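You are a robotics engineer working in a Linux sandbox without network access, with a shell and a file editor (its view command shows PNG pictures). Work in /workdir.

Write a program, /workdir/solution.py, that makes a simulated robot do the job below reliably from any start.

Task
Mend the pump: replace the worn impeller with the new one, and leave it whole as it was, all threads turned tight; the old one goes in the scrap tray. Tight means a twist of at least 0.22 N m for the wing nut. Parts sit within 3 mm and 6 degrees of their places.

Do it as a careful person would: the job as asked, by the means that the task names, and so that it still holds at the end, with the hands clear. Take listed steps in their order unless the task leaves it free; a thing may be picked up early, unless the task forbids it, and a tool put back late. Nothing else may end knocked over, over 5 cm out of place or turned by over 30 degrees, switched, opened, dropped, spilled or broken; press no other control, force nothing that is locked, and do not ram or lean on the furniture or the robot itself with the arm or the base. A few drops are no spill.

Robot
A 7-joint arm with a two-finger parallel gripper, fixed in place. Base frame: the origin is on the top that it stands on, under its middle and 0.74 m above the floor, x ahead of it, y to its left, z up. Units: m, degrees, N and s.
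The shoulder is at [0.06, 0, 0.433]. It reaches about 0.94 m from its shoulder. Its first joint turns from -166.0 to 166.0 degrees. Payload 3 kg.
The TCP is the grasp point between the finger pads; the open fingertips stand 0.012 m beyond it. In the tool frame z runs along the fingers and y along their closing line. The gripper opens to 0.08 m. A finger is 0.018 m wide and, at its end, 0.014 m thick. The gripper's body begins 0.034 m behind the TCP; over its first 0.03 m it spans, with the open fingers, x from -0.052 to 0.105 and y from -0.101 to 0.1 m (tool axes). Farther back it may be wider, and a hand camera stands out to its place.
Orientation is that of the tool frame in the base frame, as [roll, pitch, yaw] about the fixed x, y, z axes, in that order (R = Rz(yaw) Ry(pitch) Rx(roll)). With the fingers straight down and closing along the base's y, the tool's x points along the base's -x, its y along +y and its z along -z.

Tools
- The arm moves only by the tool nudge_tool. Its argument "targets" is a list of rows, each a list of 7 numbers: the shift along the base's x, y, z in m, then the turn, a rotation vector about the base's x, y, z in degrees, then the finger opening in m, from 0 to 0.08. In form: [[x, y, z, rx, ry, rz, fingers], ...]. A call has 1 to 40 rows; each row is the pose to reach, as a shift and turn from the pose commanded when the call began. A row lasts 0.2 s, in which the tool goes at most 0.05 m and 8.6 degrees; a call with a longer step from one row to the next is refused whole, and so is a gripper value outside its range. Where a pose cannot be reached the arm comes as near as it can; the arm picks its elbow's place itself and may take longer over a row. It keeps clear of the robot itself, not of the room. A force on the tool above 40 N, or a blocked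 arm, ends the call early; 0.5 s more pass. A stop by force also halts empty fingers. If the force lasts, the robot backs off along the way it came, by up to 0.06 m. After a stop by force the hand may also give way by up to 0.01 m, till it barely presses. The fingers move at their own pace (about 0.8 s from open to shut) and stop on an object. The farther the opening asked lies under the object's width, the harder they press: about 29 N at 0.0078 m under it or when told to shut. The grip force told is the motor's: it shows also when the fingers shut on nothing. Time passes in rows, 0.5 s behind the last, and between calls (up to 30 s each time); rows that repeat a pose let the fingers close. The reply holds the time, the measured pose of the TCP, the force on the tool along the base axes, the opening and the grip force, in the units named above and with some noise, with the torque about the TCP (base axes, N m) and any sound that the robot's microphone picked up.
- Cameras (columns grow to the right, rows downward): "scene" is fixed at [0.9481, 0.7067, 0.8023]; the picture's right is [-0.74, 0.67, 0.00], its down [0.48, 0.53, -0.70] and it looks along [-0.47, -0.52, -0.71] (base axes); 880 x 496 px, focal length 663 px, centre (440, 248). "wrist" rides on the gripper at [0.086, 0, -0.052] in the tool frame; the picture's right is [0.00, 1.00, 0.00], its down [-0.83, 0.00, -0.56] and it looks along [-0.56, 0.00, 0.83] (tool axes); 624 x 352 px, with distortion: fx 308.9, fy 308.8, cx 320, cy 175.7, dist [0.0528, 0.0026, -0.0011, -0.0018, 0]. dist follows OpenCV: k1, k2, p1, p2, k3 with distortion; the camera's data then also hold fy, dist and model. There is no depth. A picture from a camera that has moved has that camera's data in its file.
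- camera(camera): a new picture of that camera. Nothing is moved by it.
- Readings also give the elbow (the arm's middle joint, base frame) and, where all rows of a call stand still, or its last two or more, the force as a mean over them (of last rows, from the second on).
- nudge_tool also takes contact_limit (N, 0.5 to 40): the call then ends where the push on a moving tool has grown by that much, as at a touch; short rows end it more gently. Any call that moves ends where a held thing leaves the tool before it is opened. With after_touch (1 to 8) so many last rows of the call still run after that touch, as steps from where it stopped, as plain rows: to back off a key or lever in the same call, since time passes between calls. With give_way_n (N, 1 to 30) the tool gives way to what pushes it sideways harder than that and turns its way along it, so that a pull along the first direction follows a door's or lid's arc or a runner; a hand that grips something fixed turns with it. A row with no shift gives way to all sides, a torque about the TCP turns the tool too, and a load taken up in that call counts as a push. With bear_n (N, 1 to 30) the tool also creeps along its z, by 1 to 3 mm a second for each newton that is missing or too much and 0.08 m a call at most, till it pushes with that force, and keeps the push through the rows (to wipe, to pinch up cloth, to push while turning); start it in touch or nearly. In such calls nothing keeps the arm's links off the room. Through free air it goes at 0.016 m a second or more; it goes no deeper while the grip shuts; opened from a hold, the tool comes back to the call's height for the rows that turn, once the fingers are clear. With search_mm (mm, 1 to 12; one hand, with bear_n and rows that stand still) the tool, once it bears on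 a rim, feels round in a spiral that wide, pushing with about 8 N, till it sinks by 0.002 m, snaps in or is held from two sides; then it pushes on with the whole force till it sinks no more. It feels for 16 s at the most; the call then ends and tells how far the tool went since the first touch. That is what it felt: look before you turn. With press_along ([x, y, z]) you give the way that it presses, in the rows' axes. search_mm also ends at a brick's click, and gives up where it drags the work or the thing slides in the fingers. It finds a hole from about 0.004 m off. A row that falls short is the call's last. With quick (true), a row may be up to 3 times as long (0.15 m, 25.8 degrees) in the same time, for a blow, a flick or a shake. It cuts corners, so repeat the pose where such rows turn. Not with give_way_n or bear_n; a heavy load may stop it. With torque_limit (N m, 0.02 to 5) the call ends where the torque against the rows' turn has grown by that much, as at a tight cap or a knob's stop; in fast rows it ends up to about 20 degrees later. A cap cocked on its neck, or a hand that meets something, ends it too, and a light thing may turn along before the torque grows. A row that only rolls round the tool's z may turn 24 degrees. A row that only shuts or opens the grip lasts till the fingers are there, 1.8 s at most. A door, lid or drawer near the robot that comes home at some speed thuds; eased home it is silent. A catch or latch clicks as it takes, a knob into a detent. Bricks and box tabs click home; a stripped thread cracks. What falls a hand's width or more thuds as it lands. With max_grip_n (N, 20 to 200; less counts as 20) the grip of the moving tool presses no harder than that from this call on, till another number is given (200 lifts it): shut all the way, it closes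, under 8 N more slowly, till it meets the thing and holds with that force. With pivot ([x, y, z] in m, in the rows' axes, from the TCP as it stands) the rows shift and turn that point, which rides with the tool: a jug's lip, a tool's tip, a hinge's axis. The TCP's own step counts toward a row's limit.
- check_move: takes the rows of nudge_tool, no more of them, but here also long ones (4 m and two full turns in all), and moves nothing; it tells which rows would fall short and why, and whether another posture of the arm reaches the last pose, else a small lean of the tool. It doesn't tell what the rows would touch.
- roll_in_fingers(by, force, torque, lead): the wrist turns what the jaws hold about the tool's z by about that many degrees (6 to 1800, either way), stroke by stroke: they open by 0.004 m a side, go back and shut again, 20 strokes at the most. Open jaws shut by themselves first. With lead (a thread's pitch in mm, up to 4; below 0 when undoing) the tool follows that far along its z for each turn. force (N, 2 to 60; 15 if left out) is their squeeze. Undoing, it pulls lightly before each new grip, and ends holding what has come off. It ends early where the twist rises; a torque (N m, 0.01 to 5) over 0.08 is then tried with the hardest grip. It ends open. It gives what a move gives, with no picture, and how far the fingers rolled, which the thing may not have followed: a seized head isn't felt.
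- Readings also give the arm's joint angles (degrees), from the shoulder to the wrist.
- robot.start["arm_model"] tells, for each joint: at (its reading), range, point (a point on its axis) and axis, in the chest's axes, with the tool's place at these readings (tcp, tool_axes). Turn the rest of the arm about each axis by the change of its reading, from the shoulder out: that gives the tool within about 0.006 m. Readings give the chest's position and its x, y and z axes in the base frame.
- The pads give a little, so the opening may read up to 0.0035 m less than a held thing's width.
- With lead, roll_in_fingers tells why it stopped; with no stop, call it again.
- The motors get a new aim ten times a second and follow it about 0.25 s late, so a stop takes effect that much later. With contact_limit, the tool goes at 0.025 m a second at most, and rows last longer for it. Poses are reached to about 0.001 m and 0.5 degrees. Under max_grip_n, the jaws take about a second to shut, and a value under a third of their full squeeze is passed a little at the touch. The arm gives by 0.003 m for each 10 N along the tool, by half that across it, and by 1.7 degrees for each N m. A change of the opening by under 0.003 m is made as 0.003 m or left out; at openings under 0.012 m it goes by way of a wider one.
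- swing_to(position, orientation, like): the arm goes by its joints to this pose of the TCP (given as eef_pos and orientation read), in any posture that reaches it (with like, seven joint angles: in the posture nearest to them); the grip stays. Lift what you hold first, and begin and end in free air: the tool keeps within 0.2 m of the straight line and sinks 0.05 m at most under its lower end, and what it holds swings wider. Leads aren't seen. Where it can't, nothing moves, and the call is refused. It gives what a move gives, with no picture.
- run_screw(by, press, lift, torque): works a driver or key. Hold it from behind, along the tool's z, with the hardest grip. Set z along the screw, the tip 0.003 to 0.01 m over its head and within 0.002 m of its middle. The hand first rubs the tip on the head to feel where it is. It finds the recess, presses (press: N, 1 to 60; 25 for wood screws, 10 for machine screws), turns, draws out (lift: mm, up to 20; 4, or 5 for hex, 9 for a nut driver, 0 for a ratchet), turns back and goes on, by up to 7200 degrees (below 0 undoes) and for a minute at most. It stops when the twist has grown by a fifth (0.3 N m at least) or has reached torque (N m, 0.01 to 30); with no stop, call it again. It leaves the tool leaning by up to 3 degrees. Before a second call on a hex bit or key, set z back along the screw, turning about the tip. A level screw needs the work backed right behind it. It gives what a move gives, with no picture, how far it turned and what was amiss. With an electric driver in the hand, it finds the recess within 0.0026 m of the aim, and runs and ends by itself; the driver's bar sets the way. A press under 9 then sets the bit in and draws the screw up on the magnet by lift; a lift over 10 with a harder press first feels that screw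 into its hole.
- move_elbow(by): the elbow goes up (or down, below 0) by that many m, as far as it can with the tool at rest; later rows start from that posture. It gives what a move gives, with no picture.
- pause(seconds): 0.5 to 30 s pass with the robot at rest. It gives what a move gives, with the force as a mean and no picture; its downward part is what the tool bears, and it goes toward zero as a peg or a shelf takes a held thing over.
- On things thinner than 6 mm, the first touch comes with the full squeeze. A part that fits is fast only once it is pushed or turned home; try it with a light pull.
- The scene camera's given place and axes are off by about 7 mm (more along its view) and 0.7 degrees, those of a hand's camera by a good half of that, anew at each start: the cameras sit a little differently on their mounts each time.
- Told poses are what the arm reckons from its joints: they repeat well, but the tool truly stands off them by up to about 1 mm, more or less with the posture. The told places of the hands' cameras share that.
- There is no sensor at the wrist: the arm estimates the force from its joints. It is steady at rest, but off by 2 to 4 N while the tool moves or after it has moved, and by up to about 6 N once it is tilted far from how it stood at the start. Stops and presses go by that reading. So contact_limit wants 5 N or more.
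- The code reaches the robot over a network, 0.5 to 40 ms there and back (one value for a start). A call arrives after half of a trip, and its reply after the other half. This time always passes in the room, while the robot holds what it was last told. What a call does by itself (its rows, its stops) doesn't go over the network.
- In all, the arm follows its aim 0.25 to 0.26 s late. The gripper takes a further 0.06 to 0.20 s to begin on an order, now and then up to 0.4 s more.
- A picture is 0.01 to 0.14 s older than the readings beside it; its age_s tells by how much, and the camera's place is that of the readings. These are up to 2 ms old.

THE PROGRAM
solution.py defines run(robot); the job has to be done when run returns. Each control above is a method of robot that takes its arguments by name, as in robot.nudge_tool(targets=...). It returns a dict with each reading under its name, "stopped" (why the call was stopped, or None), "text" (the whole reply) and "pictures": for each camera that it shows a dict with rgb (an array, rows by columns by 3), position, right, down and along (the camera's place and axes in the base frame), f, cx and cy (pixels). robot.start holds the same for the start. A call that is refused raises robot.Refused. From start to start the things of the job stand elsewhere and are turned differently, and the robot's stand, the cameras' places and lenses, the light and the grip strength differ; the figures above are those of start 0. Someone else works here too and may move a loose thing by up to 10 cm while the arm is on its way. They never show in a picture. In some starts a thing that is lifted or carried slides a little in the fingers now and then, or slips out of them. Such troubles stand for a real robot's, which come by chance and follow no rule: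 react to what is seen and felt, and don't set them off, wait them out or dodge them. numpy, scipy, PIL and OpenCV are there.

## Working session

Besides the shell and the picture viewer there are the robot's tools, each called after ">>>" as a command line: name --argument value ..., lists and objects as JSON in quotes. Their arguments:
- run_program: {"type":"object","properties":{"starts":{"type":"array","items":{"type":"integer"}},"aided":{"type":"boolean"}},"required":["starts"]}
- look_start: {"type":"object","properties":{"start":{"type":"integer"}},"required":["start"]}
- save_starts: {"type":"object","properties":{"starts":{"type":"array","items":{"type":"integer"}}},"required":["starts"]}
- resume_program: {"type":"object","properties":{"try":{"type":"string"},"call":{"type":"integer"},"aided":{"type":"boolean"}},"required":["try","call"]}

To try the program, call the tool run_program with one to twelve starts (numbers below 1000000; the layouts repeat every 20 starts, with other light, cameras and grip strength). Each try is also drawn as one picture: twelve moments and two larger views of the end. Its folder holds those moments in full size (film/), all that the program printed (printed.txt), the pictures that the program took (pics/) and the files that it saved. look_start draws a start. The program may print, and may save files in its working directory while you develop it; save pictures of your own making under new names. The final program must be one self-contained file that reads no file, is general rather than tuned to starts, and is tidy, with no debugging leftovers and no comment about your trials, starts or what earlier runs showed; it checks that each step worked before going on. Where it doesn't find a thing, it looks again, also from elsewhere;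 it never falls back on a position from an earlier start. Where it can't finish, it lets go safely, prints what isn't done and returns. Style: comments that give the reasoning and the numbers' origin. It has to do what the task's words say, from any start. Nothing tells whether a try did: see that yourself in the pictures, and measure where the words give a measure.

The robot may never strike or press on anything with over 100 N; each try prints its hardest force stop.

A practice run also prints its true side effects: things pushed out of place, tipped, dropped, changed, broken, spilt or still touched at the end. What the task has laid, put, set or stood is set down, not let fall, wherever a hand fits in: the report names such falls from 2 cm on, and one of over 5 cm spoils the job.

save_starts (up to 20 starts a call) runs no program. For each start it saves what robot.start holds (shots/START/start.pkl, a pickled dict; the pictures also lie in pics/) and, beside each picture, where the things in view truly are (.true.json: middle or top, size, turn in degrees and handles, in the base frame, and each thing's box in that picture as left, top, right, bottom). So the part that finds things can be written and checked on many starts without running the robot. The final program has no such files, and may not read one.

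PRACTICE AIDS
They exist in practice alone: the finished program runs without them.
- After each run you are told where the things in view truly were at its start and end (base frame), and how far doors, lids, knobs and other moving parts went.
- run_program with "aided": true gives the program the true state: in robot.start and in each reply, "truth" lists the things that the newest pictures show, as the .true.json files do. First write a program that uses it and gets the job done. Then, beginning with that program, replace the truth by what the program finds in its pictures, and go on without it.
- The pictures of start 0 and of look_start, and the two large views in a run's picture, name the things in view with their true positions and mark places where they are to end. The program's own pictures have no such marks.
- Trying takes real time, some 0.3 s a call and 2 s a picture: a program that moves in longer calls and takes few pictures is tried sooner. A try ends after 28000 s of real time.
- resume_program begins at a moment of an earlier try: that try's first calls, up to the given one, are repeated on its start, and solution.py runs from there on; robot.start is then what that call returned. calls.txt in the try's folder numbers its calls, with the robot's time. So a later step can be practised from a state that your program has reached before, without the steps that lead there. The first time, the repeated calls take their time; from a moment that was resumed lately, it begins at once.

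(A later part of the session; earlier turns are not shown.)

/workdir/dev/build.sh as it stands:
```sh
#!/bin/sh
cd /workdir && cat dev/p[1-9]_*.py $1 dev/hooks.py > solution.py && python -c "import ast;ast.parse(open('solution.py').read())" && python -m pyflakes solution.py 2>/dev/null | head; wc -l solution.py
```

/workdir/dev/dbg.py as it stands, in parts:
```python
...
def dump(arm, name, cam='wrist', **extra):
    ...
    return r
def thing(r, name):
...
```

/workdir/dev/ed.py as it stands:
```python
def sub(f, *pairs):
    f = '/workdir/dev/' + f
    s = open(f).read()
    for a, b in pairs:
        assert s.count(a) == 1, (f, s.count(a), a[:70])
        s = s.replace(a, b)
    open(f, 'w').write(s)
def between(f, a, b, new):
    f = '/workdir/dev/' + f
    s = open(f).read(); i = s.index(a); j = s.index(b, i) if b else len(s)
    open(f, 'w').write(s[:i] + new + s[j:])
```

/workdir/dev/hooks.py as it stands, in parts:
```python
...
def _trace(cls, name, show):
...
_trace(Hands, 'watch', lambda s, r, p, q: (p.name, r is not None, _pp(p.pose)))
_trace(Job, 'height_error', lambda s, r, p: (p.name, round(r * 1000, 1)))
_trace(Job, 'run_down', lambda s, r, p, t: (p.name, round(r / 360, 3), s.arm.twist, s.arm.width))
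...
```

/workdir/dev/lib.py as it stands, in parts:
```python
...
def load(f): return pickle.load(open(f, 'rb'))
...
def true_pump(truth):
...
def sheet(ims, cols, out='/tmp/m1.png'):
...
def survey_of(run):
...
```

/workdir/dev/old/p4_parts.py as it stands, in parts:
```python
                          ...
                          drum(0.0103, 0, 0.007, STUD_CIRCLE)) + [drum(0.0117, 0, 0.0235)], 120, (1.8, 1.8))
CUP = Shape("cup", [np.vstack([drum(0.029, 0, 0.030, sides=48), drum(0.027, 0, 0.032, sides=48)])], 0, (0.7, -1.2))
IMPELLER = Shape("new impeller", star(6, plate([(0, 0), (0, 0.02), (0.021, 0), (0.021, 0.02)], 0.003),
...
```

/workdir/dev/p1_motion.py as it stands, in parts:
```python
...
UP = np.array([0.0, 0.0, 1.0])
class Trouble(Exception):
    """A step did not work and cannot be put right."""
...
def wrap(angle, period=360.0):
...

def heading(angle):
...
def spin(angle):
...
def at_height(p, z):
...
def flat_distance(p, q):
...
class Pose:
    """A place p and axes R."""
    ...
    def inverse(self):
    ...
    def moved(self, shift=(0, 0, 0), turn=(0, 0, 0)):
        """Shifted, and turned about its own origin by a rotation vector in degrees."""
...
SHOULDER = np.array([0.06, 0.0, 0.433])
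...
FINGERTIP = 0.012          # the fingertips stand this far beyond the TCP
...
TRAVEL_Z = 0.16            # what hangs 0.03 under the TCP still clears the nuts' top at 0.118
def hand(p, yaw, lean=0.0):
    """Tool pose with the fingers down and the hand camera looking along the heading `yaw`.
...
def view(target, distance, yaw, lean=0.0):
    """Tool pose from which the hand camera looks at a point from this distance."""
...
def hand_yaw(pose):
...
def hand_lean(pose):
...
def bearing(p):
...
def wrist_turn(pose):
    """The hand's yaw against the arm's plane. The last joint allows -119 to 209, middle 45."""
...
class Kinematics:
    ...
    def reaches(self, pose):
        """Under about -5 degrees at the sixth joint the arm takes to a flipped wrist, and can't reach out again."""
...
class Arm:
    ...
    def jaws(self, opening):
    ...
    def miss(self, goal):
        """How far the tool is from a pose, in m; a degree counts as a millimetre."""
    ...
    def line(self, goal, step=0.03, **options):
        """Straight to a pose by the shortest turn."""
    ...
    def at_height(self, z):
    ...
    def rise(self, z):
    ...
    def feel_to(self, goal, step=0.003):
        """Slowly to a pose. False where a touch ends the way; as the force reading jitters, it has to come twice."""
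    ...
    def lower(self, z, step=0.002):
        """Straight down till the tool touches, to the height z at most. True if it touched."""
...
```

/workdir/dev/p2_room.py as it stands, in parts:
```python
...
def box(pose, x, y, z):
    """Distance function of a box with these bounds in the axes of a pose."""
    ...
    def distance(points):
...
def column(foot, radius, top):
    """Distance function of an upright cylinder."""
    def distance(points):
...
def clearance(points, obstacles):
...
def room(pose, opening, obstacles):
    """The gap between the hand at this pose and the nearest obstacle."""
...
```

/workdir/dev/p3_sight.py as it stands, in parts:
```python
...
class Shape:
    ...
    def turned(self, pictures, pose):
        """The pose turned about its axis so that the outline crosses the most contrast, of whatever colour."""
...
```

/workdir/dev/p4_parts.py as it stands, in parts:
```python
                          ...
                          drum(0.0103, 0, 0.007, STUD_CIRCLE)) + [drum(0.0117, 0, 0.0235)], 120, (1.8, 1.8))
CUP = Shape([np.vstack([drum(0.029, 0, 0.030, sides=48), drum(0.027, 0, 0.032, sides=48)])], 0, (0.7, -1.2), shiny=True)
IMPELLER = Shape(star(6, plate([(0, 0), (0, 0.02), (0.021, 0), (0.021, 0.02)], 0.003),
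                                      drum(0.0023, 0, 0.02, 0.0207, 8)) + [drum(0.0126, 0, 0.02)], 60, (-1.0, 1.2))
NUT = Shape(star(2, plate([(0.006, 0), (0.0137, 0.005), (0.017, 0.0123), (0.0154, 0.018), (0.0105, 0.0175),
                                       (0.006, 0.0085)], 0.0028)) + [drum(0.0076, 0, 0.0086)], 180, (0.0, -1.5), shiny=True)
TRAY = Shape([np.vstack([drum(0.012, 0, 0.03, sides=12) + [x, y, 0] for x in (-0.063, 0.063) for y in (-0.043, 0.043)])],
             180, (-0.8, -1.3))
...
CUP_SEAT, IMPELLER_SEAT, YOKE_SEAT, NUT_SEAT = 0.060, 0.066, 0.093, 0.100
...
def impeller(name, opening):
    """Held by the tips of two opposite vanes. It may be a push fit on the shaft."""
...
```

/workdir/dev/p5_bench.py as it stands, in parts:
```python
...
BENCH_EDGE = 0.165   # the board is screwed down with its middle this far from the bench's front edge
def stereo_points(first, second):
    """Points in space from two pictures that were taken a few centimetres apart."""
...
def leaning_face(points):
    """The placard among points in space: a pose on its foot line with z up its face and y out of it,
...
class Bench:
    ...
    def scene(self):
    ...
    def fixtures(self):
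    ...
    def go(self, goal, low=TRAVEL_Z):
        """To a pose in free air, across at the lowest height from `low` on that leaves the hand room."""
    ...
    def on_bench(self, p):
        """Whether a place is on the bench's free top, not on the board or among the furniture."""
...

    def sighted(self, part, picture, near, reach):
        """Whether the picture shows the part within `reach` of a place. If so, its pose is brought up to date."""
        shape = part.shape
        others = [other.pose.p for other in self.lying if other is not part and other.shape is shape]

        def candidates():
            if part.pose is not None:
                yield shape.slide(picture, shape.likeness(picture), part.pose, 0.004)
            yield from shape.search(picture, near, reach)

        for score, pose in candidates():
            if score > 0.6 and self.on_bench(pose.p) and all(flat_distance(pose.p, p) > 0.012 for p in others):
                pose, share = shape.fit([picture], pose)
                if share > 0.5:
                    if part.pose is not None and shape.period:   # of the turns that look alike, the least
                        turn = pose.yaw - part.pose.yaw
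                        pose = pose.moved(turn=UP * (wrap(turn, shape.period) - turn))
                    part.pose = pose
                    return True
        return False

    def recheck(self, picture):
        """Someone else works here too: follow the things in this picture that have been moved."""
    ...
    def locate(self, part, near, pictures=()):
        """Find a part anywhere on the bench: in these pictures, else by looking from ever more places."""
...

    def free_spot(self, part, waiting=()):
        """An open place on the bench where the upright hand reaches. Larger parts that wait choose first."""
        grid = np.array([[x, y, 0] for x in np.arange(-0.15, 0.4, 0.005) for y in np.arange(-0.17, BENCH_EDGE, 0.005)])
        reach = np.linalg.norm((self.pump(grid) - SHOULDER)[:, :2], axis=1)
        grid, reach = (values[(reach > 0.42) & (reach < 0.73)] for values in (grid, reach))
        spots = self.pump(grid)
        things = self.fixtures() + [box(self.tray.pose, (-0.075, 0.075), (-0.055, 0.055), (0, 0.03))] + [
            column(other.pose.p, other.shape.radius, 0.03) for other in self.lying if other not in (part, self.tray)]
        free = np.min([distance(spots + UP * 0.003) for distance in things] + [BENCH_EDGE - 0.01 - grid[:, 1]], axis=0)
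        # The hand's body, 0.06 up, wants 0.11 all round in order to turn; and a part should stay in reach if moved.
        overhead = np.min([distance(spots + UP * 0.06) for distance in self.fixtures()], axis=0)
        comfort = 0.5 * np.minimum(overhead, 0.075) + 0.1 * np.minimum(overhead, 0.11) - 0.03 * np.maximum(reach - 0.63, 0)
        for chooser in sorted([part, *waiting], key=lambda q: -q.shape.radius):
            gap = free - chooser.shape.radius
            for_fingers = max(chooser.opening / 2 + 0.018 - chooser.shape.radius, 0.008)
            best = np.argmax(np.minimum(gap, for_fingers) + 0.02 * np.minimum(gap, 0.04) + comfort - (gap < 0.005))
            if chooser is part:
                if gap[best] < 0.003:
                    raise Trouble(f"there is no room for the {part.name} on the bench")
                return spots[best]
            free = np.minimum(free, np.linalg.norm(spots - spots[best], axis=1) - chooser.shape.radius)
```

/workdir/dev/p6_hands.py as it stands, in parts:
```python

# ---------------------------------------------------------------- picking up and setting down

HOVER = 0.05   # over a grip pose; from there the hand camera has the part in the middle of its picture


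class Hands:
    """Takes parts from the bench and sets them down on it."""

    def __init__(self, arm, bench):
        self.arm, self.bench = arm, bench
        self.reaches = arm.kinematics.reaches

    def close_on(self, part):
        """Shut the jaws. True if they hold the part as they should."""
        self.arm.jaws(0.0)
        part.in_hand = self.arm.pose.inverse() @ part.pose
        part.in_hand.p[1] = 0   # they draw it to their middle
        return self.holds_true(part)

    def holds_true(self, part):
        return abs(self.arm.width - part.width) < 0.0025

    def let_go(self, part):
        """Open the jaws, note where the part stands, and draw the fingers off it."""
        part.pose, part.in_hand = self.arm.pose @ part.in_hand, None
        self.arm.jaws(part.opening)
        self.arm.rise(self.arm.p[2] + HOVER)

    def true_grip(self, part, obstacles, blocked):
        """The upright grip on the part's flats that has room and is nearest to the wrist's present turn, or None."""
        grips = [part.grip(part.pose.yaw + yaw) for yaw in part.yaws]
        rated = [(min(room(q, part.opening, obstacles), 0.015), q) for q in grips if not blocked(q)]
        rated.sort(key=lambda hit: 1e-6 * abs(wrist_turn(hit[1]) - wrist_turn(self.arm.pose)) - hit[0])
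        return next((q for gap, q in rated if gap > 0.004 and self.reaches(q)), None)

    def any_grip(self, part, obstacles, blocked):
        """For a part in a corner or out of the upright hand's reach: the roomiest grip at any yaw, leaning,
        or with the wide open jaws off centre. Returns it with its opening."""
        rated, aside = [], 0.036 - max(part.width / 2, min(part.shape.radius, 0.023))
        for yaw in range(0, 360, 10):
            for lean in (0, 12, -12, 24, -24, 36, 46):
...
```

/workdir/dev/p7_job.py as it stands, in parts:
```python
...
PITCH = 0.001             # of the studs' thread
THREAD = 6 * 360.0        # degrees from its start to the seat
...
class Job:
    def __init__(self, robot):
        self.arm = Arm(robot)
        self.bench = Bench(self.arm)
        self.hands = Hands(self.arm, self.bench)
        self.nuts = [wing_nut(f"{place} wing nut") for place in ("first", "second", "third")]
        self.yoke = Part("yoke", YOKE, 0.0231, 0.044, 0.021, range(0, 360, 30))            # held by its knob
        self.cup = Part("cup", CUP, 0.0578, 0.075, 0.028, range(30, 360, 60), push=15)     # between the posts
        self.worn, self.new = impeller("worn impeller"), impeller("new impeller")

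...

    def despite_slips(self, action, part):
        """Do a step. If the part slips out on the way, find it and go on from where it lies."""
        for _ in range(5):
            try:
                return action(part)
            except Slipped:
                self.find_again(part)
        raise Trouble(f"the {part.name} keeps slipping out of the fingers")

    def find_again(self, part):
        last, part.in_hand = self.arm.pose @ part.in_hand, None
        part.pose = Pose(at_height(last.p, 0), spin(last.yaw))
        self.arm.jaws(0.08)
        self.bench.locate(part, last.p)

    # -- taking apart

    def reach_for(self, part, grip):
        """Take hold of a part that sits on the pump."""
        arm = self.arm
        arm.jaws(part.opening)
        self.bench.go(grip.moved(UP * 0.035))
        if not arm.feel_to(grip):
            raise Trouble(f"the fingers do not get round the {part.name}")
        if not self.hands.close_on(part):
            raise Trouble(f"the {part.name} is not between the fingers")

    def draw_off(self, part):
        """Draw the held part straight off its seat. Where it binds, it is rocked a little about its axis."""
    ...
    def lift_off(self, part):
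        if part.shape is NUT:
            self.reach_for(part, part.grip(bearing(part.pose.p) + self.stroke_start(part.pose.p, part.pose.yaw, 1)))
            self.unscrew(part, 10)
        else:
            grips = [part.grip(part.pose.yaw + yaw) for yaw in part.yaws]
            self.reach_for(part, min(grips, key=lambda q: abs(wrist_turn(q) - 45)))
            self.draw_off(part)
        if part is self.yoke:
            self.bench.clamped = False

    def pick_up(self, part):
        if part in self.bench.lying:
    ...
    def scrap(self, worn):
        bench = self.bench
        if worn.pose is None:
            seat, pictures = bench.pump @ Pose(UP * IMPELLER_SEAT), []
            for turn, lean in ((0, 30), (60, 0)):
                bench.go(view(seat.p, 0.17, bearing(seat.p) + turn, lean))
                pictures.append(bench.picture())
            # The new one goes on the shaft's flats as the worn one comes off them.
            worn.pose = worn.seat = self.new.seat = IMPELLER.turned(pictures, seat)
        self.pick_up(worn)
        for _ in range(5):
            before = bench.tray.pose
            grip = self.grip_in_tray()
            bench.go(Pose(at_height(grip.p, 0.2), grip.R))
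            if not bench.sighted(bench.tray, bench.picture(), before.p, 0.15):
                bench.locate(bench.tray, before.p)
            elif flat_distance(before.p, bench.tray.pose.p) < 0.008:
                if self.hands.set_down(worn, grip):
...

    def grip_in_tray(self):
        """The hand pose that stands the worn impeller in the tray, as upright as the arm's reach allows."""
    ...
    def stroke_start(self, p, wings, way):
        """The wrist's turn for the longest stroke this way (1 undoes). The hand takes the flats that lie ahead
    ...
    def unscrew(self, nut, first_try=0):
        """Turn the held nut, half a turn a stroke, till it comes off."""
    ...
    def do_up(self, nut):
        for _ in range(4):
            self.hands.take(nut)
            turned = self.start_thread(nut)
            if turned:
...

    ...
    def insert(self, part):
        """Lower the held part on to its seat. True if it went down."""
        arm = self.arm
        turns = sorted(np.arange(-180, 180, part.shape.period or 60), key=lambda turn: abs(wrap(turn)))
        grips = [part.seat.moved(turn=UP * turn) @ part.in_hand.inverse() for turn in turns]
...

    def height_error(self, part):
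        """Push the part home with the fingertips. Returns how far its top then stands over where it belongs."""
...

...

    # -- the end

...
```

```bash
cd /workdir/dev && python - <<'EOF'
exec(open('ed.py').read())
sub('p4_parts.py', ("0, (0.7, -1.2), shiny=True)","0, (0.7, -1.2))"))
sub('p5_bench.py', ('''            if score > 0.6 and self.on_bench(pose.p) and all(flat_distance(pose.p, p) > 0.012 for p in others):
''','''            if (score > 0.6 and self.on_bench(pose.p) and not self.hidden(pose.p, picture)
                    and all(flat_distance(pose.p, p) > 0.012 for p in others)):
'''), ('''    def sighted(self, part''','''    def hidden(self, p, picture):
        """Whether the pump stands between the camera and a place: what shows there is then a piece of it."""
        way = (picture.camera.p - p) / (picture.camera.p[2] - p[2])
        return clearance(p + np.outer(np.arange(0.02, 0.125, 0.004), way), self.fixtures()) < 0

    def sighted(self, part'''))
between('p5_bench.py', '    def free_spot(', None, '''    def free_spots(self, part, waiting=()):
        """Open places on the bench within the upright hand's reach, best first. Larger parts that wait choose before."""
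        grid = np.array([[x, y, 0] for x in np.arange(-0.2, 0.4, 0.005) for y in np.arange(-0.25, BENCH_EDGE, 0.005)])
        reach = np.linalg.norm((self.pump(grid) - SHOULDER)[:, :2], axis=1)
        grid, reach = (values[(reach > 0.4) & (reach < 0.73)] for values in (grid, reach))
        spots = self.pump(grid)
        things = self.fixtures() + [box(self.tray.pose, (-0.075, 0.075), (-0.055, 0.055), (0, 0.03))] + [
            column(other.pose.p, other.shape.radius, 0.03) for other in self.lying if other not in (part, self.tray)]
        free = np.min([distance(spots + UP * 0.003) for distance in things]
                      + [BENCH_EDGE - 0.01 - grid[:, 1], grid[:, 1] + 0.2], axis=0)
        # The hand's body, 0.06 up, wants 0.11 all round in order to turn; and a part should stay in reach if moved.
        overhead = np.min([distance(spots + UP * 0.06) for distance in self.fixtures()], axis=0)
        comfort = 0.5 * np.minimum(overhead, 0.075) + 0.1 * np.minimum(overhead, 0.11) - 0.03 * np.maximum(reach - 0.63, 0)
        for chooser in sorted([part, *waiting], key=lambda q: -q.shape.radius):
            gap = free - chooser.shape.radius
            for_fingers = max(chooser.opening / 2 + 0.018 - chooser.shape.radius, 0.008)
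            worth = np.where(gap > 0.004, np.minimum(gap, for_fingers) + 0.02 * np.minimum(gap, 0.04) + comfort, -np.inf)
            if chooser is part:
                break
            free = np.minimum(free, np.linalg.norm(spots - spots[np.argmax(worth)], axis=1) - chooser.shape.radius)
        best = []
        while len(best) < 12 and np.isfinite(worth).any():
            best.append(spots[np.argmax(worth)])
            worth[np.linalg.norm(spots - best[-1], axis=1) < 0.025] = -np.inf
        return best
''')
open('p6_hands.py','w').write('''

# ---------------------------------------------------------------- picking up and setting down

HOVER = 0.05   # over a grip pose; from there the hand camera has the part in the middle of its picture


class Hands:
    """Takes parts from the bench and sets them down on it."""

    def __init__(self, arm, bench):
        self.arm, self.bench = arm, bench
        self.reaches = arm.kinematics.reaches
        self.failed = []   # hand poses that have not worked for the part that is being taken

    def close_on(self, part):
        """Shut the jaws. True if they hold the part as they should."""
        if part.shape is IMPELLER:   # between two vanes a finger would wedge fast, so the tips are felt for first
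            self.arm.jaws(part.width - 0.004)
        if part.shape is not IMPELLER or self.holds_true(part):
            self.arm.jaws(0.0)
        part.in_hand = self.arm.pose.inverse() @ part.pose
        part.in_hand.p[1] = 0   # they draw it to their middle
        return self.holds_true(part)

    def holds_true(self, part):
        return abs(self.arm.width - part.width) < 0.0025

    def let_go(self, part):
        """Open the jaws, note where the part stands, and draw the fingers off it."""
        part.pose, part.in_hand = self.arm.pose @ part.in_hand, None
        self.arm.jaws(part.opening)
        self.arm.rise(self.arm.p[2] + HOVER)

    def untried(self, pose):
        return not any(np.linalg.norm(pose.p - q.p) < 0.005 and np.abs(pose.R - q.R).max() < 0.15 for q in self.failed)

    def true_grip(self, part, obstacles):
        """The upright grip on the part's flats that has room and is nearest to the wrist's present turn, or None."""
        grips = [part.grip(part.pose.yaw + yaw) for yaw in part.yaws]
        rated = [(min(room(q, part.opening, obstacles), 0.015), q) for q in grips if self.untried(q)]
        rated.sort(key=lambda hit: 1e-6 * abs(wrist_turn(hit[1]) - wrist_turn(self.arm.pose)) - hit[0])
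        return next((q for gap, q in rated if gap > 0.004 and self.reaches(q)), None)

    def any_grip(self, part, obstacles):
        """For a part in a corner or out of the upright hand's reach: the roomiest grip at another yaw, leaning,
        or with the wide open jaws off centre. Returns it with its opening."""
        rated, aside = [], 0.036 - max(part.width / 2, min(part.shape.radius, 0.023))
        for yaw in part.pose.yaw + np.arange(0, 360, 10):
            askew = min(abs(wrap(yaw - part.pose.yaw - true)) for true in part.yaws)
            if part.shape is IMPELLER and askew > 11:   # further round, its tips slide off the pads
                continue
            for lean in (0, 12, -12, 24, -24, 36, 46):
                for side in (0, aside, -aside):
                    # As high as still gives the pads half of the part's side.
                    grip = part.grip(yaw, lean).moved(side * heading(yaw + 90) + UP * min(0.2 * part.width, 0.006))
                    opening = 0.08 if side else part.opening - 0.004
                    if self.untried(grip):
                        gap = min(room(grip, opening, obstacles), 0.012)
                        rated.append((gap - 5e-5 * abs(lean) - 2e-4 * askew - 0.3 * abs(side), grip, opening))
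        for gap, grip, opening in sorted(rated, key=lambda hit: -hit[0]):
            if gap > -0.012 and self.reaches(grip) and self.reaches(grip.moved(UP * HOVER)):
                return grip, opening
        raise Trouble(f"the hand has no room to take the {part.name}")

    def watch(self, part, pose):
        """A picture from this pose if it shows the part where it was. Otherwise the part is looked for, and None."""
        before = part.pose
        self.bench.go(pose, pose.p[2])
        picture = self.bench.picture()
        self.bench.recheck(picture)
        if not self.bench.sighted(part, picture, before.p, 0.12):
            self.failed += [pose, pose.moved(-UP * HOVER)]
            self.bench.locate(part, before.p)
        elif flat_distance(before.p, part.pose.p) < 0.006 and abs(wrap(before.yaw - part.pose.yaw)) < 8:
            return picture
        return None

    def counter_view(self, grip, obstacles):
        """A hand pose over the same place, turned as far round as can be: the two views' errors cancel."""
        poses = [hand(grip.p + UP * height, hand_yaw(grip) + turn)
                 for turn in (180, 150, -150, 120, -120, 90, -90) for height in (HOVER, 0.09, 0.14)]
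        return [q for q in poses if self.untried(q) and room(q, 0.08, obstacles) > 0.012 and self.reaches(q)][:1]

    def take(self, part):
        """Lift a part from the bench, held true. One that can't be held so is first moved to a free place."""
        arm, bench, self.failed = self.arm, self.bench, []
        for _ in range(14):
            obstacles = bench.obstacles(without=part)
            grip, opening = self.true_grip(part, obstacles), part.opening
            exact = grip is not None
            if not exact:
                grip, opening = self.any_grip(part, obstacles)
            on_part = part.pose.inverse() @ grip
            arm.jaws(0.08)   # the fingers stand out of the picture's way
            pictures = []
            for pose in (self.counter_view(grip, obstacles) if exact else []) + [grip.moved(UP * HOVER)]:
                pictures.append(self.watch(part, pose))
                if pictures[-1] is None:
                    break
            if pictures[-1] is None:
                continue
            pose, _ = part.shape.fit(pictures, part.pose, (0.02, 0.02, 0.002 * (len(pictures) > 1), 0, 0, 30))
            part.pose = Pose(at_height(pose.p, part.pose.p[2]), pose.R)
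            grip = part.pose @ on_part
            arm.jaws(opening)
            if arm.feel_to(grip) or arm.miss(grip) < 0.003:
                held = self.close_on(part)
                if held or (not exact and arm.opening == 0 and 0.8 * part.width < arm.width < 2.1 * part.shape.radius):
                    bench.lying.remove(part)
                    arm.carrying = True
                    if exact:
                        return
                    self.park(part)
                    continue
                part.in_hand = None
                arm.jaws(opening)
            self.failed.append(grip)
            arm.rise(grip.p[2] + HOVER)
        raise Trouble(f"the {part.name} could not be taken from the bench")

    def set_down(self, part, grip):
        """From over this hand pose, lower the part till it stands, and let go. False if it meets no ground there."""
        arm = self.arm
        arm.line(grip.moved(UP * 0.018))
        # It may have slid down in the fingers by some millimetres; a higher touch is on some other thing.
        if not arm.lower(grip.p[2] - 0.007) or arm.p[2] > grip.p[2] + 0.011:
            return False
        self.let_go(part)
        return True

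    def parking(self, part, waiting):
        """The hand pose that sets the held part down where it can be taken again, however it is turned."""
        arm, obstacles = self.arm, self.bench.obstacles()
        lean, height = hand_lean(arm.pose), -(arm.pose.R @ part.in_hand.p)[2]
        best = (0, None)
        for spot in self.bench.free_spots(part, waiting):
            yaws = bearing(spot) + np.arange(-90, 200, 15)
            grips = sorted((hand(spot + UP * height, yaw, lean) for yaw in yaws), key=lambda q: (
                1e-6 * abs(wrist_turn(q) - wrist_turn(arm.pose)) - min(room(q, part.opening, obstacles), 0.015)))
            grip = next((q for q in grips if room(q, part.opening, obstacles) > 0.003 and self.reaches(q)), None)
            upright = (hand(spot + UP * part.grip_z, yaw) for yaw in yaws[::2])
            ways = sum(room(q, part.opening, obstacles) > 0.007 and self.reaches(q) for q in upright)
            if grip and ways > best[0]:
                best = (ways, grip)
            if best[0] >= 6:
                break
        if best[1] is None:
            raise Trouble(f"there is no room for the {part.name} on the bench")
        return best[1]

    def park(self, part, waiting=()):
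        """Set the held part down at a free place on the bench, with the hand leaning as it does."""
        bench = self.bench
        for _ in range(5):
            grip = self.parking(part, waiting)
            spot = at_height(grip.p, 0.003)
            gap = clearance(spot, bench.obstacles())
            bench.go(Pose(at_height(spot, TRAVEL_Z), grip.R))
            bench.recheck(bench.picture())
            if clearance(spot, bench.obstacles()) < min(gap, part.shape.radius + 0.015) - 0.004:
                continue   # something has been moved there meanwhile
            if self.set_down(part, grip):
                part.pose = Pose(at_height(part.pose.p, 0), spin(part.pose.yaw))
                bench.lying.append(part)
                return
            bench.furniture.append(column(spot, 0.02, 0.03))
        raise Trouble(f"the {part.name} could not be set down")
''')
sub('p7_job.py',
('impeller("worn impeller"), impeller("new impeller")','impeller("worn impeller", 0.054), impeller("new impeller", 0.06)'),
('''    def find_again(self, part):
        last, part.in_hand = self.arm.pose @ part.in_hand, None
        part.pose = Pose(at_height(last.p, 0), spin(last.yaw))
        self.arm.jaws(0.08)
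        self.bench.locate(part, last.p)
''','''    def find_again(self, part):
        arm = self.arm
        last, part.in_hand = arm.pose @ part.in_hand, None
        if flat_distance(last.p, part.seat.p) < 0.008:   # it may have dropped back on its stud or seat
            part.pose = Pose(part.seat.p + UP * PITCH * THREAD / 360 * (part.shape is NUT), spin(last.yaw))
            if self.reach_for(part, part.grip(arm.yaw)):
                self.hands.let_go(part)
                return
        part.pose = Pose(at_height(last.p, 0), spin(last.yaw))
        arm.jaws(0.08)
        self.bench.locate(part, last.p)
'''),
('''        """Take hold of a part that sits on the pump."""
        arm = self.arm
        arm.jaws(part.opening)
        self.bench.go(grip.moved(UP * 0.035))
        if not arm.feel_to(grip):
            raise Trouble(f"the fingers do not get round the {part.name}")
        if not self.hands.close_on(part):
            raise Trouble(f"the {part.name} is not between the fingers")
''','''        """Take hold of a part that sits on the pump. False, with the hand drawn back, if it isn't felt there."""
        arm = self.arm
        arm.jaws(part.opening)
        self.bench.go(grip.moved(UP * 0.035))
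        if arm.feel_to(grip) and self.hands.close_on(part):
            return True
        part.in_hand = None
        arm.jaws(part.opening)
        arm.rise(grip.p[2] + 0.035)
        return False
'''),
('''        if part.shape is NUT:
            self.reach_for(part, part.grip(bearing(part.pose.p) + self.stroke_start(part.pose.p, part.pose.yaw, 1)))
            self.unscrew(part, 10)
        else:
            grips = [part.grip(part.pose.yaw + yaw) for yaw in part.yaws]
            self.reach_for(part, min(grips, key=lambda q: abs(wrist_turn(q) - 45)))
            self.draw_off(part)
''','''        if part.shape is NUT:
            grips = [part.grip(bearing(part.pose.p) + self.stroke_start(part.pose.p, part.pose.yaw, 1))] * 2
        else:
            grips = sorted((part.grip(part.pose.yaw + yaw) for yaw in part.yaws), key=lambda q: abs(wrist_turn(q) - 45))
        if not any(self.reach_for(part, grip) for grip in grips[:3]):
            raise Trouble(f"the fingers do not get hold of the {part.name}")
        if part.shape is NUT:
            self.unscrew(part, 10 if part.pose is part.seat else 0)
        else:
            self.draw_off(part)
'''),
('''            seat, pictures = bench.pump @ Pose(UP * IMPELLER_SEAT), []
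            for turn, lean in ((0, 30), (60, 0)):
                bench.go(view(seat.p, 0.17, bearing(seat.p) + turn, lean))
                pictures.append(bench.picture())
            # The new one goes on the shaft's flats as the worn one comes off them.
            worn.pose = worn.seat = self.new.seat = IMPELLER.turned(pictures, seat)
''','''            # The new one goes on the shaft's flats as the worn one comes off them.
            seat = bench.pump @ Pose(UP * IMPELLER_SEAT)
            worn.pose = worn.seat = self.new.seat = IMPELLER.turned(self.inspect(seat.p), seat)
'''),
('''    def despite_slips(''','''    def inspect(self, place):
        """Two close pictures of a place on the pump."""
        pictures = []
        self.arm.jaws(0.08)
        for turn, lean in ((0, 15), (80, 0)):
            self.bench.go(view(place, 0.17, bearing(place) + turn, lean))
            pictures.append(self.bench.picture())
        return pictures

    def despite_slips('''),
('''        for _ in range(4):
            self.hands.take(nut)
''','''        for _ in range(4):
            self.pick_up(nut)
'''),
("np.arange(-180, 180, part.shape.period or 60), key","range(0, 360, part.shape.period or 60), key"),
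)
between('p7_job.py','    def height_error(','    # -- the end','''    def seated(self, part):
        """Whether the part that was let go sits in its place. If not, its pose tells where it is."""
        arm, seat = self.arm, part.seat
        if part is self.cup:   # its colour is too like the pump's, so the fingertips feel for its top
            top = seat.p[2] + CUP.height + FINGERTIP
            arm.jaws(0.0)
            arm.line(arm.at_height(top + 0.016))
            arm.lower(top - 0.005, 0.001)
            part.pose = seat.moved(UP * (arm.p[2] - top))
            arm.rise(top + 0.03)
        else:
            pose, share = part.shape.fit(self.inspect(seat.p), seat, (0.003, 0.003, 0.005, 3, 3, 5))
            if share < 0.5:
                return False
            part.pose = pose
        off = Rot.from_matrix(part.pose.R @ seat.R.T).magnitude()
        return np.linalg.norm(part.pose.p - seat.p) < 0.0025 and np.degrees(off) < 5

    def fit(self, part):
        for _ in range(4):
            self.pick_up(part)
            if self.insert(part):
                self.hands.let_go(part)
                if self.seated(part):
                    self.bench.clamped = part is self.yoke
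                    return
                self.lift_off(part)
            self.hands.park(part)
        raise Trouble(f"the {part.name} does not go on to its seat")

''')
sub('hooks.py',("_trace(Job, 'height_error', lambda s, r, p: (p.name, round(r * 1000, 1)))","_trace(Job, 'seated', lambda s, r, p: (p.name, bool(r), np.round((p.pose.p - p.seat.p) * 1000, 1).tolist(), round(wrap(p.pose.yaw - p.seat.yaw), 1), round(p.pose.tilt, 1)))"))
EOF
grep -n "part.pose is part.seat\|part.pose = part.seat\|nut.pose = nut.seat" p7_job.py; ./build.sh
cat > /tmp/t6.py <<'EOF'
exec(open('/workdir/dev/lib.py').read())
import sys,time
LEAF={0:([0.409,-0.127],-167),1:([0.611,-0.294],178),2:([0.485,-0.239],173),3:([0.471,-0.241],178),4:([0.403,-0.16],-176),5:([0.587,-0.254],-173),6:([0.534,0.176],-125),7:([0.517,0.187],-132),8:([0.517,-0.121],165),9:([0.432,0.222],-129),10:([0.507,-0.125],-169),11:([0.538,-0.073],177),12:([0.264,-0.568],131),13:([0.416,-0.232],163),15:([-0.174,-0.433],94),17:([0.669,0.167],-140),19:([0.401,-0.21],-171)}
m,w,P,q,pics,ds,share=survey_of('011_start0')
pts=np.vstack([stereo_points(*pics[:2]),stereo_points(*pics[2:4])]); pts=pts[(np.linalg.norm(pts[:,:2]-P.p[:2],axis=1)>0.12)&(pts[:,2]>0.012)&(pts[:,2]<0.25)]
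face,_=leaning_face(pts); rel=Pose([0.409,-0.127,0],spin(-167)).inverse()@face; rel.p[0]=0
pickle.dump((LEAF,rel.p,rel.R),open('/workdir/dev/leaf.pkl','wb')); print(rel.p,rel.R.round(2))
EOF
python /tmp/t6.py
cat > /workdir/dev/fake.py <<'EOF'
exec(open('/workdir/dev/lib.py').read())
LEAF,_p,_R=load('/workdir/dev/leaf.pkl')
class FakeRobot:
    def __init__(s,st): s.start=st
def fake(s):
    st=load(f'/workdir/shots/{s}/start.pkl')
    t=json.load(open(glob.glob(f'/workdir/shots/{s}/pics/*scene.true.json')[0])); t=t if isinstance(t,list) else t.get('things',t)
    P=true_pump(t); n=[x for x in t if x['name']=='new impeller'][0]
    j=Job(FakeRobot(st)); b=j.bench; b.pump=P; b.tray.pose=P@Pose([0.33,-0.02,0])
    j.new.pose=Pose(at_height(n['centre'],0),spin(n['yaw'])); b.lying=[b.tray,j.new]
    if s in LEAF:
        face=Pose(at_height(LEAF[s][0],0),spin(LEAF[s][1]))@Pose(_p,_R); b.furniture.append(box(face,(-0.245,0.245),(-0.25,0.003),(-0.2,0.3))); j.face=face
    else: j.face=None
    return j
EOF
cat > /tmp/t2.py <<'EOF'
exec(open('/workdir/dev/fake.py').read())
import time
ims=[]
for s in range(20):
    j=fake(s); b=j.bench; P=b.pump; H=j.hands
    im=np.full((260,360,3),255,np.uint8); f=lambda p:tuple(int(v) for v in (P.inverse()(p)[:2]*[500,-500]+[130,100]))
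    cv2.rectangle(im,f(P([-0.1,-0.07,0])),f(P([0.1,0.07,0])),(0,100,200)); cv2.rectangle(im,f(P([0.255,-0.075,0])),f(P([0.405,0.035,0])),(0,200,200))
    cv2.line(im,f(P([-0.3,0.165,0])),f(P([0.5,0.165,0])),(0,0,0))
    if j.face: cv2.line(im,f(j.face([-0.21,0,0])),f(j.face([0.21,0,0])),(99,99,99))
    cv2.circle(im,f(j.new.pose.p),11,(255,0,0),-1); t0=time.time(); note=[]
    parts=[*j.nuts,j.yoke,j.cup]
    def put(p,wait,col):
        p.in_hand=Pose([0,0,p.grip_z])
        g=H.parking(p,wait); p.pose=Pose(at_height(g.p,0),spin(hand_yaw(g)-list(p.yaws)[0])); b.lying.append(p); cv2.circle(im,f(p.pose.p),int(p.shape.radius*500),col,2)
    for k,p in enumerate(parts):
        if p is j.yoke: b.clamped=False
        put(p,[q for q in (j.yoke,j.cup) if q is not p and q not in b.lying],([(0,150,0)]*3+[(0,0,255),(0,128,255)])[k])
    ob=b.obstacles(without=j.new); g=H.true_grip(j.new,ob)
    if g is None:
        try: g,o=H.any_grip(j.new,ob); note.append('any: lean %.0f open %.3f room %.3f'%(hand_lean(g),o,room(g,o,ob)))
        except Trouble: note.append('NO GRIP')
    b.lying.remove(j.new); put(j.new,(),(255,0,0)); ok=0
    for y in range(0,60,10):
        j.new.pose=Pose(j.new.pose.p,spin(y)); ok+=H.true_grip(j.new,b.obstacles(without=j.new)) is not None
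    b.lying.remove(j.new)
    try: g=j.grip_in_tray(); note.append('tray lean %.0f'%hand_lean(g))
    except Trouble: note.append('NO TRAY')
    print(s,'regrasp ok',ok,'/6',[H.true_grip(p,b.obstacles(without=p)) is not None for p in parts].count(False),'untrue',note,'%.1fs'%(time.time()-t0))
    cv2.putText(im,str(s),(5,250),0,0.6,(0,0,0)); ims.append(im)
sheet(ims,5)
EOF
python /tmp/t2.py
```

```text
35:            part.pose = part.seat = bench.pump @ Pose(UP * seat, spin(angle))
37:            nut.pose = nut.seat = NUT.turned(close, bench.pump @ Pose(STUD_CIRCLE * heading(angle) + UP * NUT_SEAT))
105:            self.unscrew(part, 10 if part.pose is part.seat else 0)
1467 solution.py
[ 0.00000000e+00 -1.01437152e-01 -1.38777878e-17] [[-1.    0.   -0.  ]
 [-0.   -0.86  0.5 ]
 [ 0.    0.5   0.86]]
0 regrasp ok 6 /6 0 untrue ['any: lean 24 open 0.080 room 0.004', 'tray lean 0'] 5.3s
1 regrasp ok 6 /6 0 untrue ['any: lean -24 open 0.056 room 0.019', 'tray lean 0'] 2.3s
2 regrasp ok 6 /6 0 untrue ['any: lean -12 open 0.056 room 0.044', 'tray lean 0'] 3.1s
3 regrasp ok 6 /6 0 untrue ['tray lean 0'] 0.9s
4 regrasp ok 5 /6 0 untrue ['any: lean 46 open 0.056 room 0.018', 'tray lean 0'] 4.2s
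5 regrasp ok 6 /6 0 untrue ['any: lean -24 open 0.056 room 0.013', 'tray lean 0'] 2.8s
6 regrasp ok 6 /6 0 untrue ['any: lean 12 open 0.056 room 0.025', 'tray lean 0'] 5.1s
7 regrasp ok 3 /6 0 untrue ['tray lean 0'] 3.9s
8 regrasp ok 6 /6 0 untrue ['any: lean 12 open 0.056 room 0.032', 'tray lean 0'] 3.0s
9 regrasp ok 6 /6 0 untrue ['tray lean 0'] 2.3s
10 regrasp ok 4 /6 0 untrue ['any: lean 12 open 0.056 room 0.019', 'tray lean 0'] 7.4s
11 regrasp ok 3 /6 1 untrue ['any: lean -12 open 0.056 room 0.025', 'tray lean 0'] 7.2s
12 regrasp ok 4 /6 0 untrue ['any: lean 12 open 0.056 room 0.008', 'tray lean 0'] 5.3s
13 regrasp ok 6 /6 0 untrue ['any: lean -12 open 0.056 room 0.013', 'tray lean 0'] 2.7s
14 regrasp ok 6 /6 0 untrue ['tray lean 0'] 0.9s
15 regrasp ok 6 /6 0 untrue ['any: lean -24 open 0.056 room 0.032', 'tray lean 0'] 7.5s
16 regrasp ok 6 /6 0 untrue ['tray lean 0'] 1.0s
17 regrasp ok 6 /6 1 untrue ['any: lean 12 open 0.056 room 0.019', 'tray lean 0'] 3.5s
18 regrasp ok 6 /6 0 untrue ['any: lean 24 open 0.056 room 0.012', 'tray lean 0'] 2.0s
19 regrasp ok 6 /6 0 untrue ['any: lean 24 open 0.056 room 0.020', 'tray lean 0'] 2.9s
```

View /tmp/m1.png

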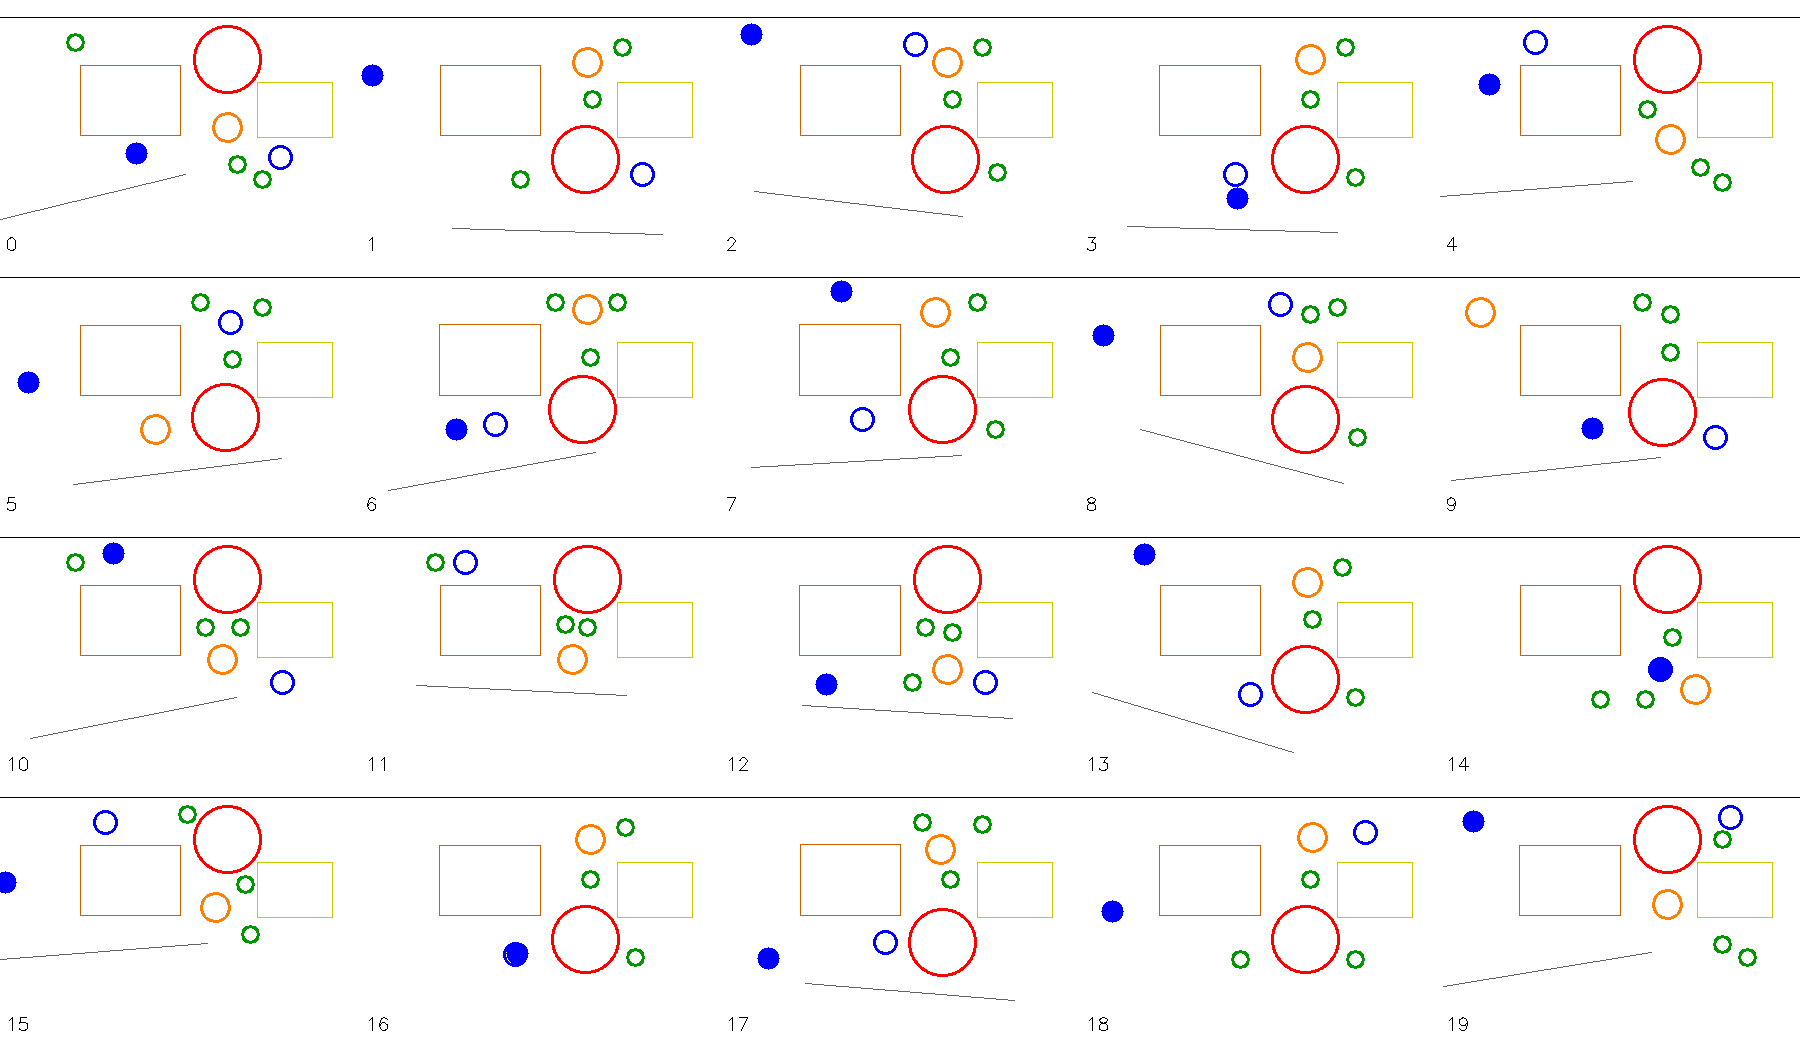

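```bash
cd /workdir/dev && python - <<'EOF'
exec(open('ed.py').read())
between('p6_hands.py','    def parking(','    def park(','''    def parking(self, part, waiting):
        """The hand pose that sets the held part down where the upright hand can take it again, best from many sides."""
        arm, obstacles = self.arm, self.bench.obstacles()
        lean, height = hand_lean(arm.pose), -(arm.pose.R @ part.in_hand.p)[2]
        best = (0, None)
        for spot in self.bench.free_spots(part, waiting):
            rated = []
            for yaw in bearing(spot) + np.arange(-90, 200, 15):
                grip, upright = hand(spot + UP * height, yaw, lean), hand(spot + UP * part.grip_z, yaw)
                gap = min(room(q, part.opening, obstacles) for q in (grip, upright))
                if gap > 0.005 and self.reaches(upright) and self.reaches(grip):
                    rated.append((min(gap, 0.015) - 1e-6 * abs(wrist_turn(grip) - wrist_turn(arm.pose)), grip))
            if len(rated) > best[0]:
                best = (len(rated), max(rated, key=lambda hit: hit[0])[1])
            if best[0] >= 12:
                break
        if best[1] is None:
            raise Trouble(f"there is no room for the {part.name} on the bench")
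        return best[1]

''')
EOF
./build.sh; cd /workdir; sed -i "s/    for y in range(0,60,10):/    for y in (-10,0,10):/; s/j.new.pose=Pose(j.new.pose.p,spin(y)); ok/j.new.pose=Pose(j.new.pose.p,spin(y0+y)); ok/; s/put(j.new,(),(255,0,0)); ok=0/put(j.new,(),(255,0,0)); ok=0; y0=j.new.pose.yaw/" /tmp/t2.py; python /tmp/t2.py | cut -c1-40
```

```text
1467 solution.py
0 regrasp ok 3 /6 0 untrue ['any: lean 2
1 regrasp ok 3 /6 0 untrue ['any: lean -
2 regrasp ok 3 /6 0 untrue ['any: lean -
3 regrasp ok 3 /6 0 untrue ['tray lean 0
4 regrasp ok 3 /6 0 untrue ['any: lean 4
5 regrasp ok 3 /6 0 untrue ['any: lean -
6 regrasp ok 3 /6 1 untrue ['any: lean 1
7 regrasp ok 3 /6 1 untrue ['tray lean 0
8 regrasp ok 3 /6 0 untrue ['any: lean 1
9 regrasp ok 3 /6 0 untrue ['tray lean 0
10 regrasp ok 3 /6 0 untrue ['any: lean 
11 regrasp ok 3 /6 1 untrue ['any: lean 
12 regrasp ok 3 /6 0 untrue ['any: lean 
13 regrasp ok 3 /6 0 untrue ['any: lean 
14 regrasp ok 3 /6 0 untrue ['tray lean 
15 regrasp ok 3 /6 0 untrue ['any: lean 
16 regrasp ok 3 /6 0 untrue ['tray lean 
17 regrasp ok 3 /6 1 untrue ['any: lean 
18 regrasp ok 3 /6 0 untrue ['any: lean 
19 regrasp ok 3 /6 0 untrue ['any: lean 
```

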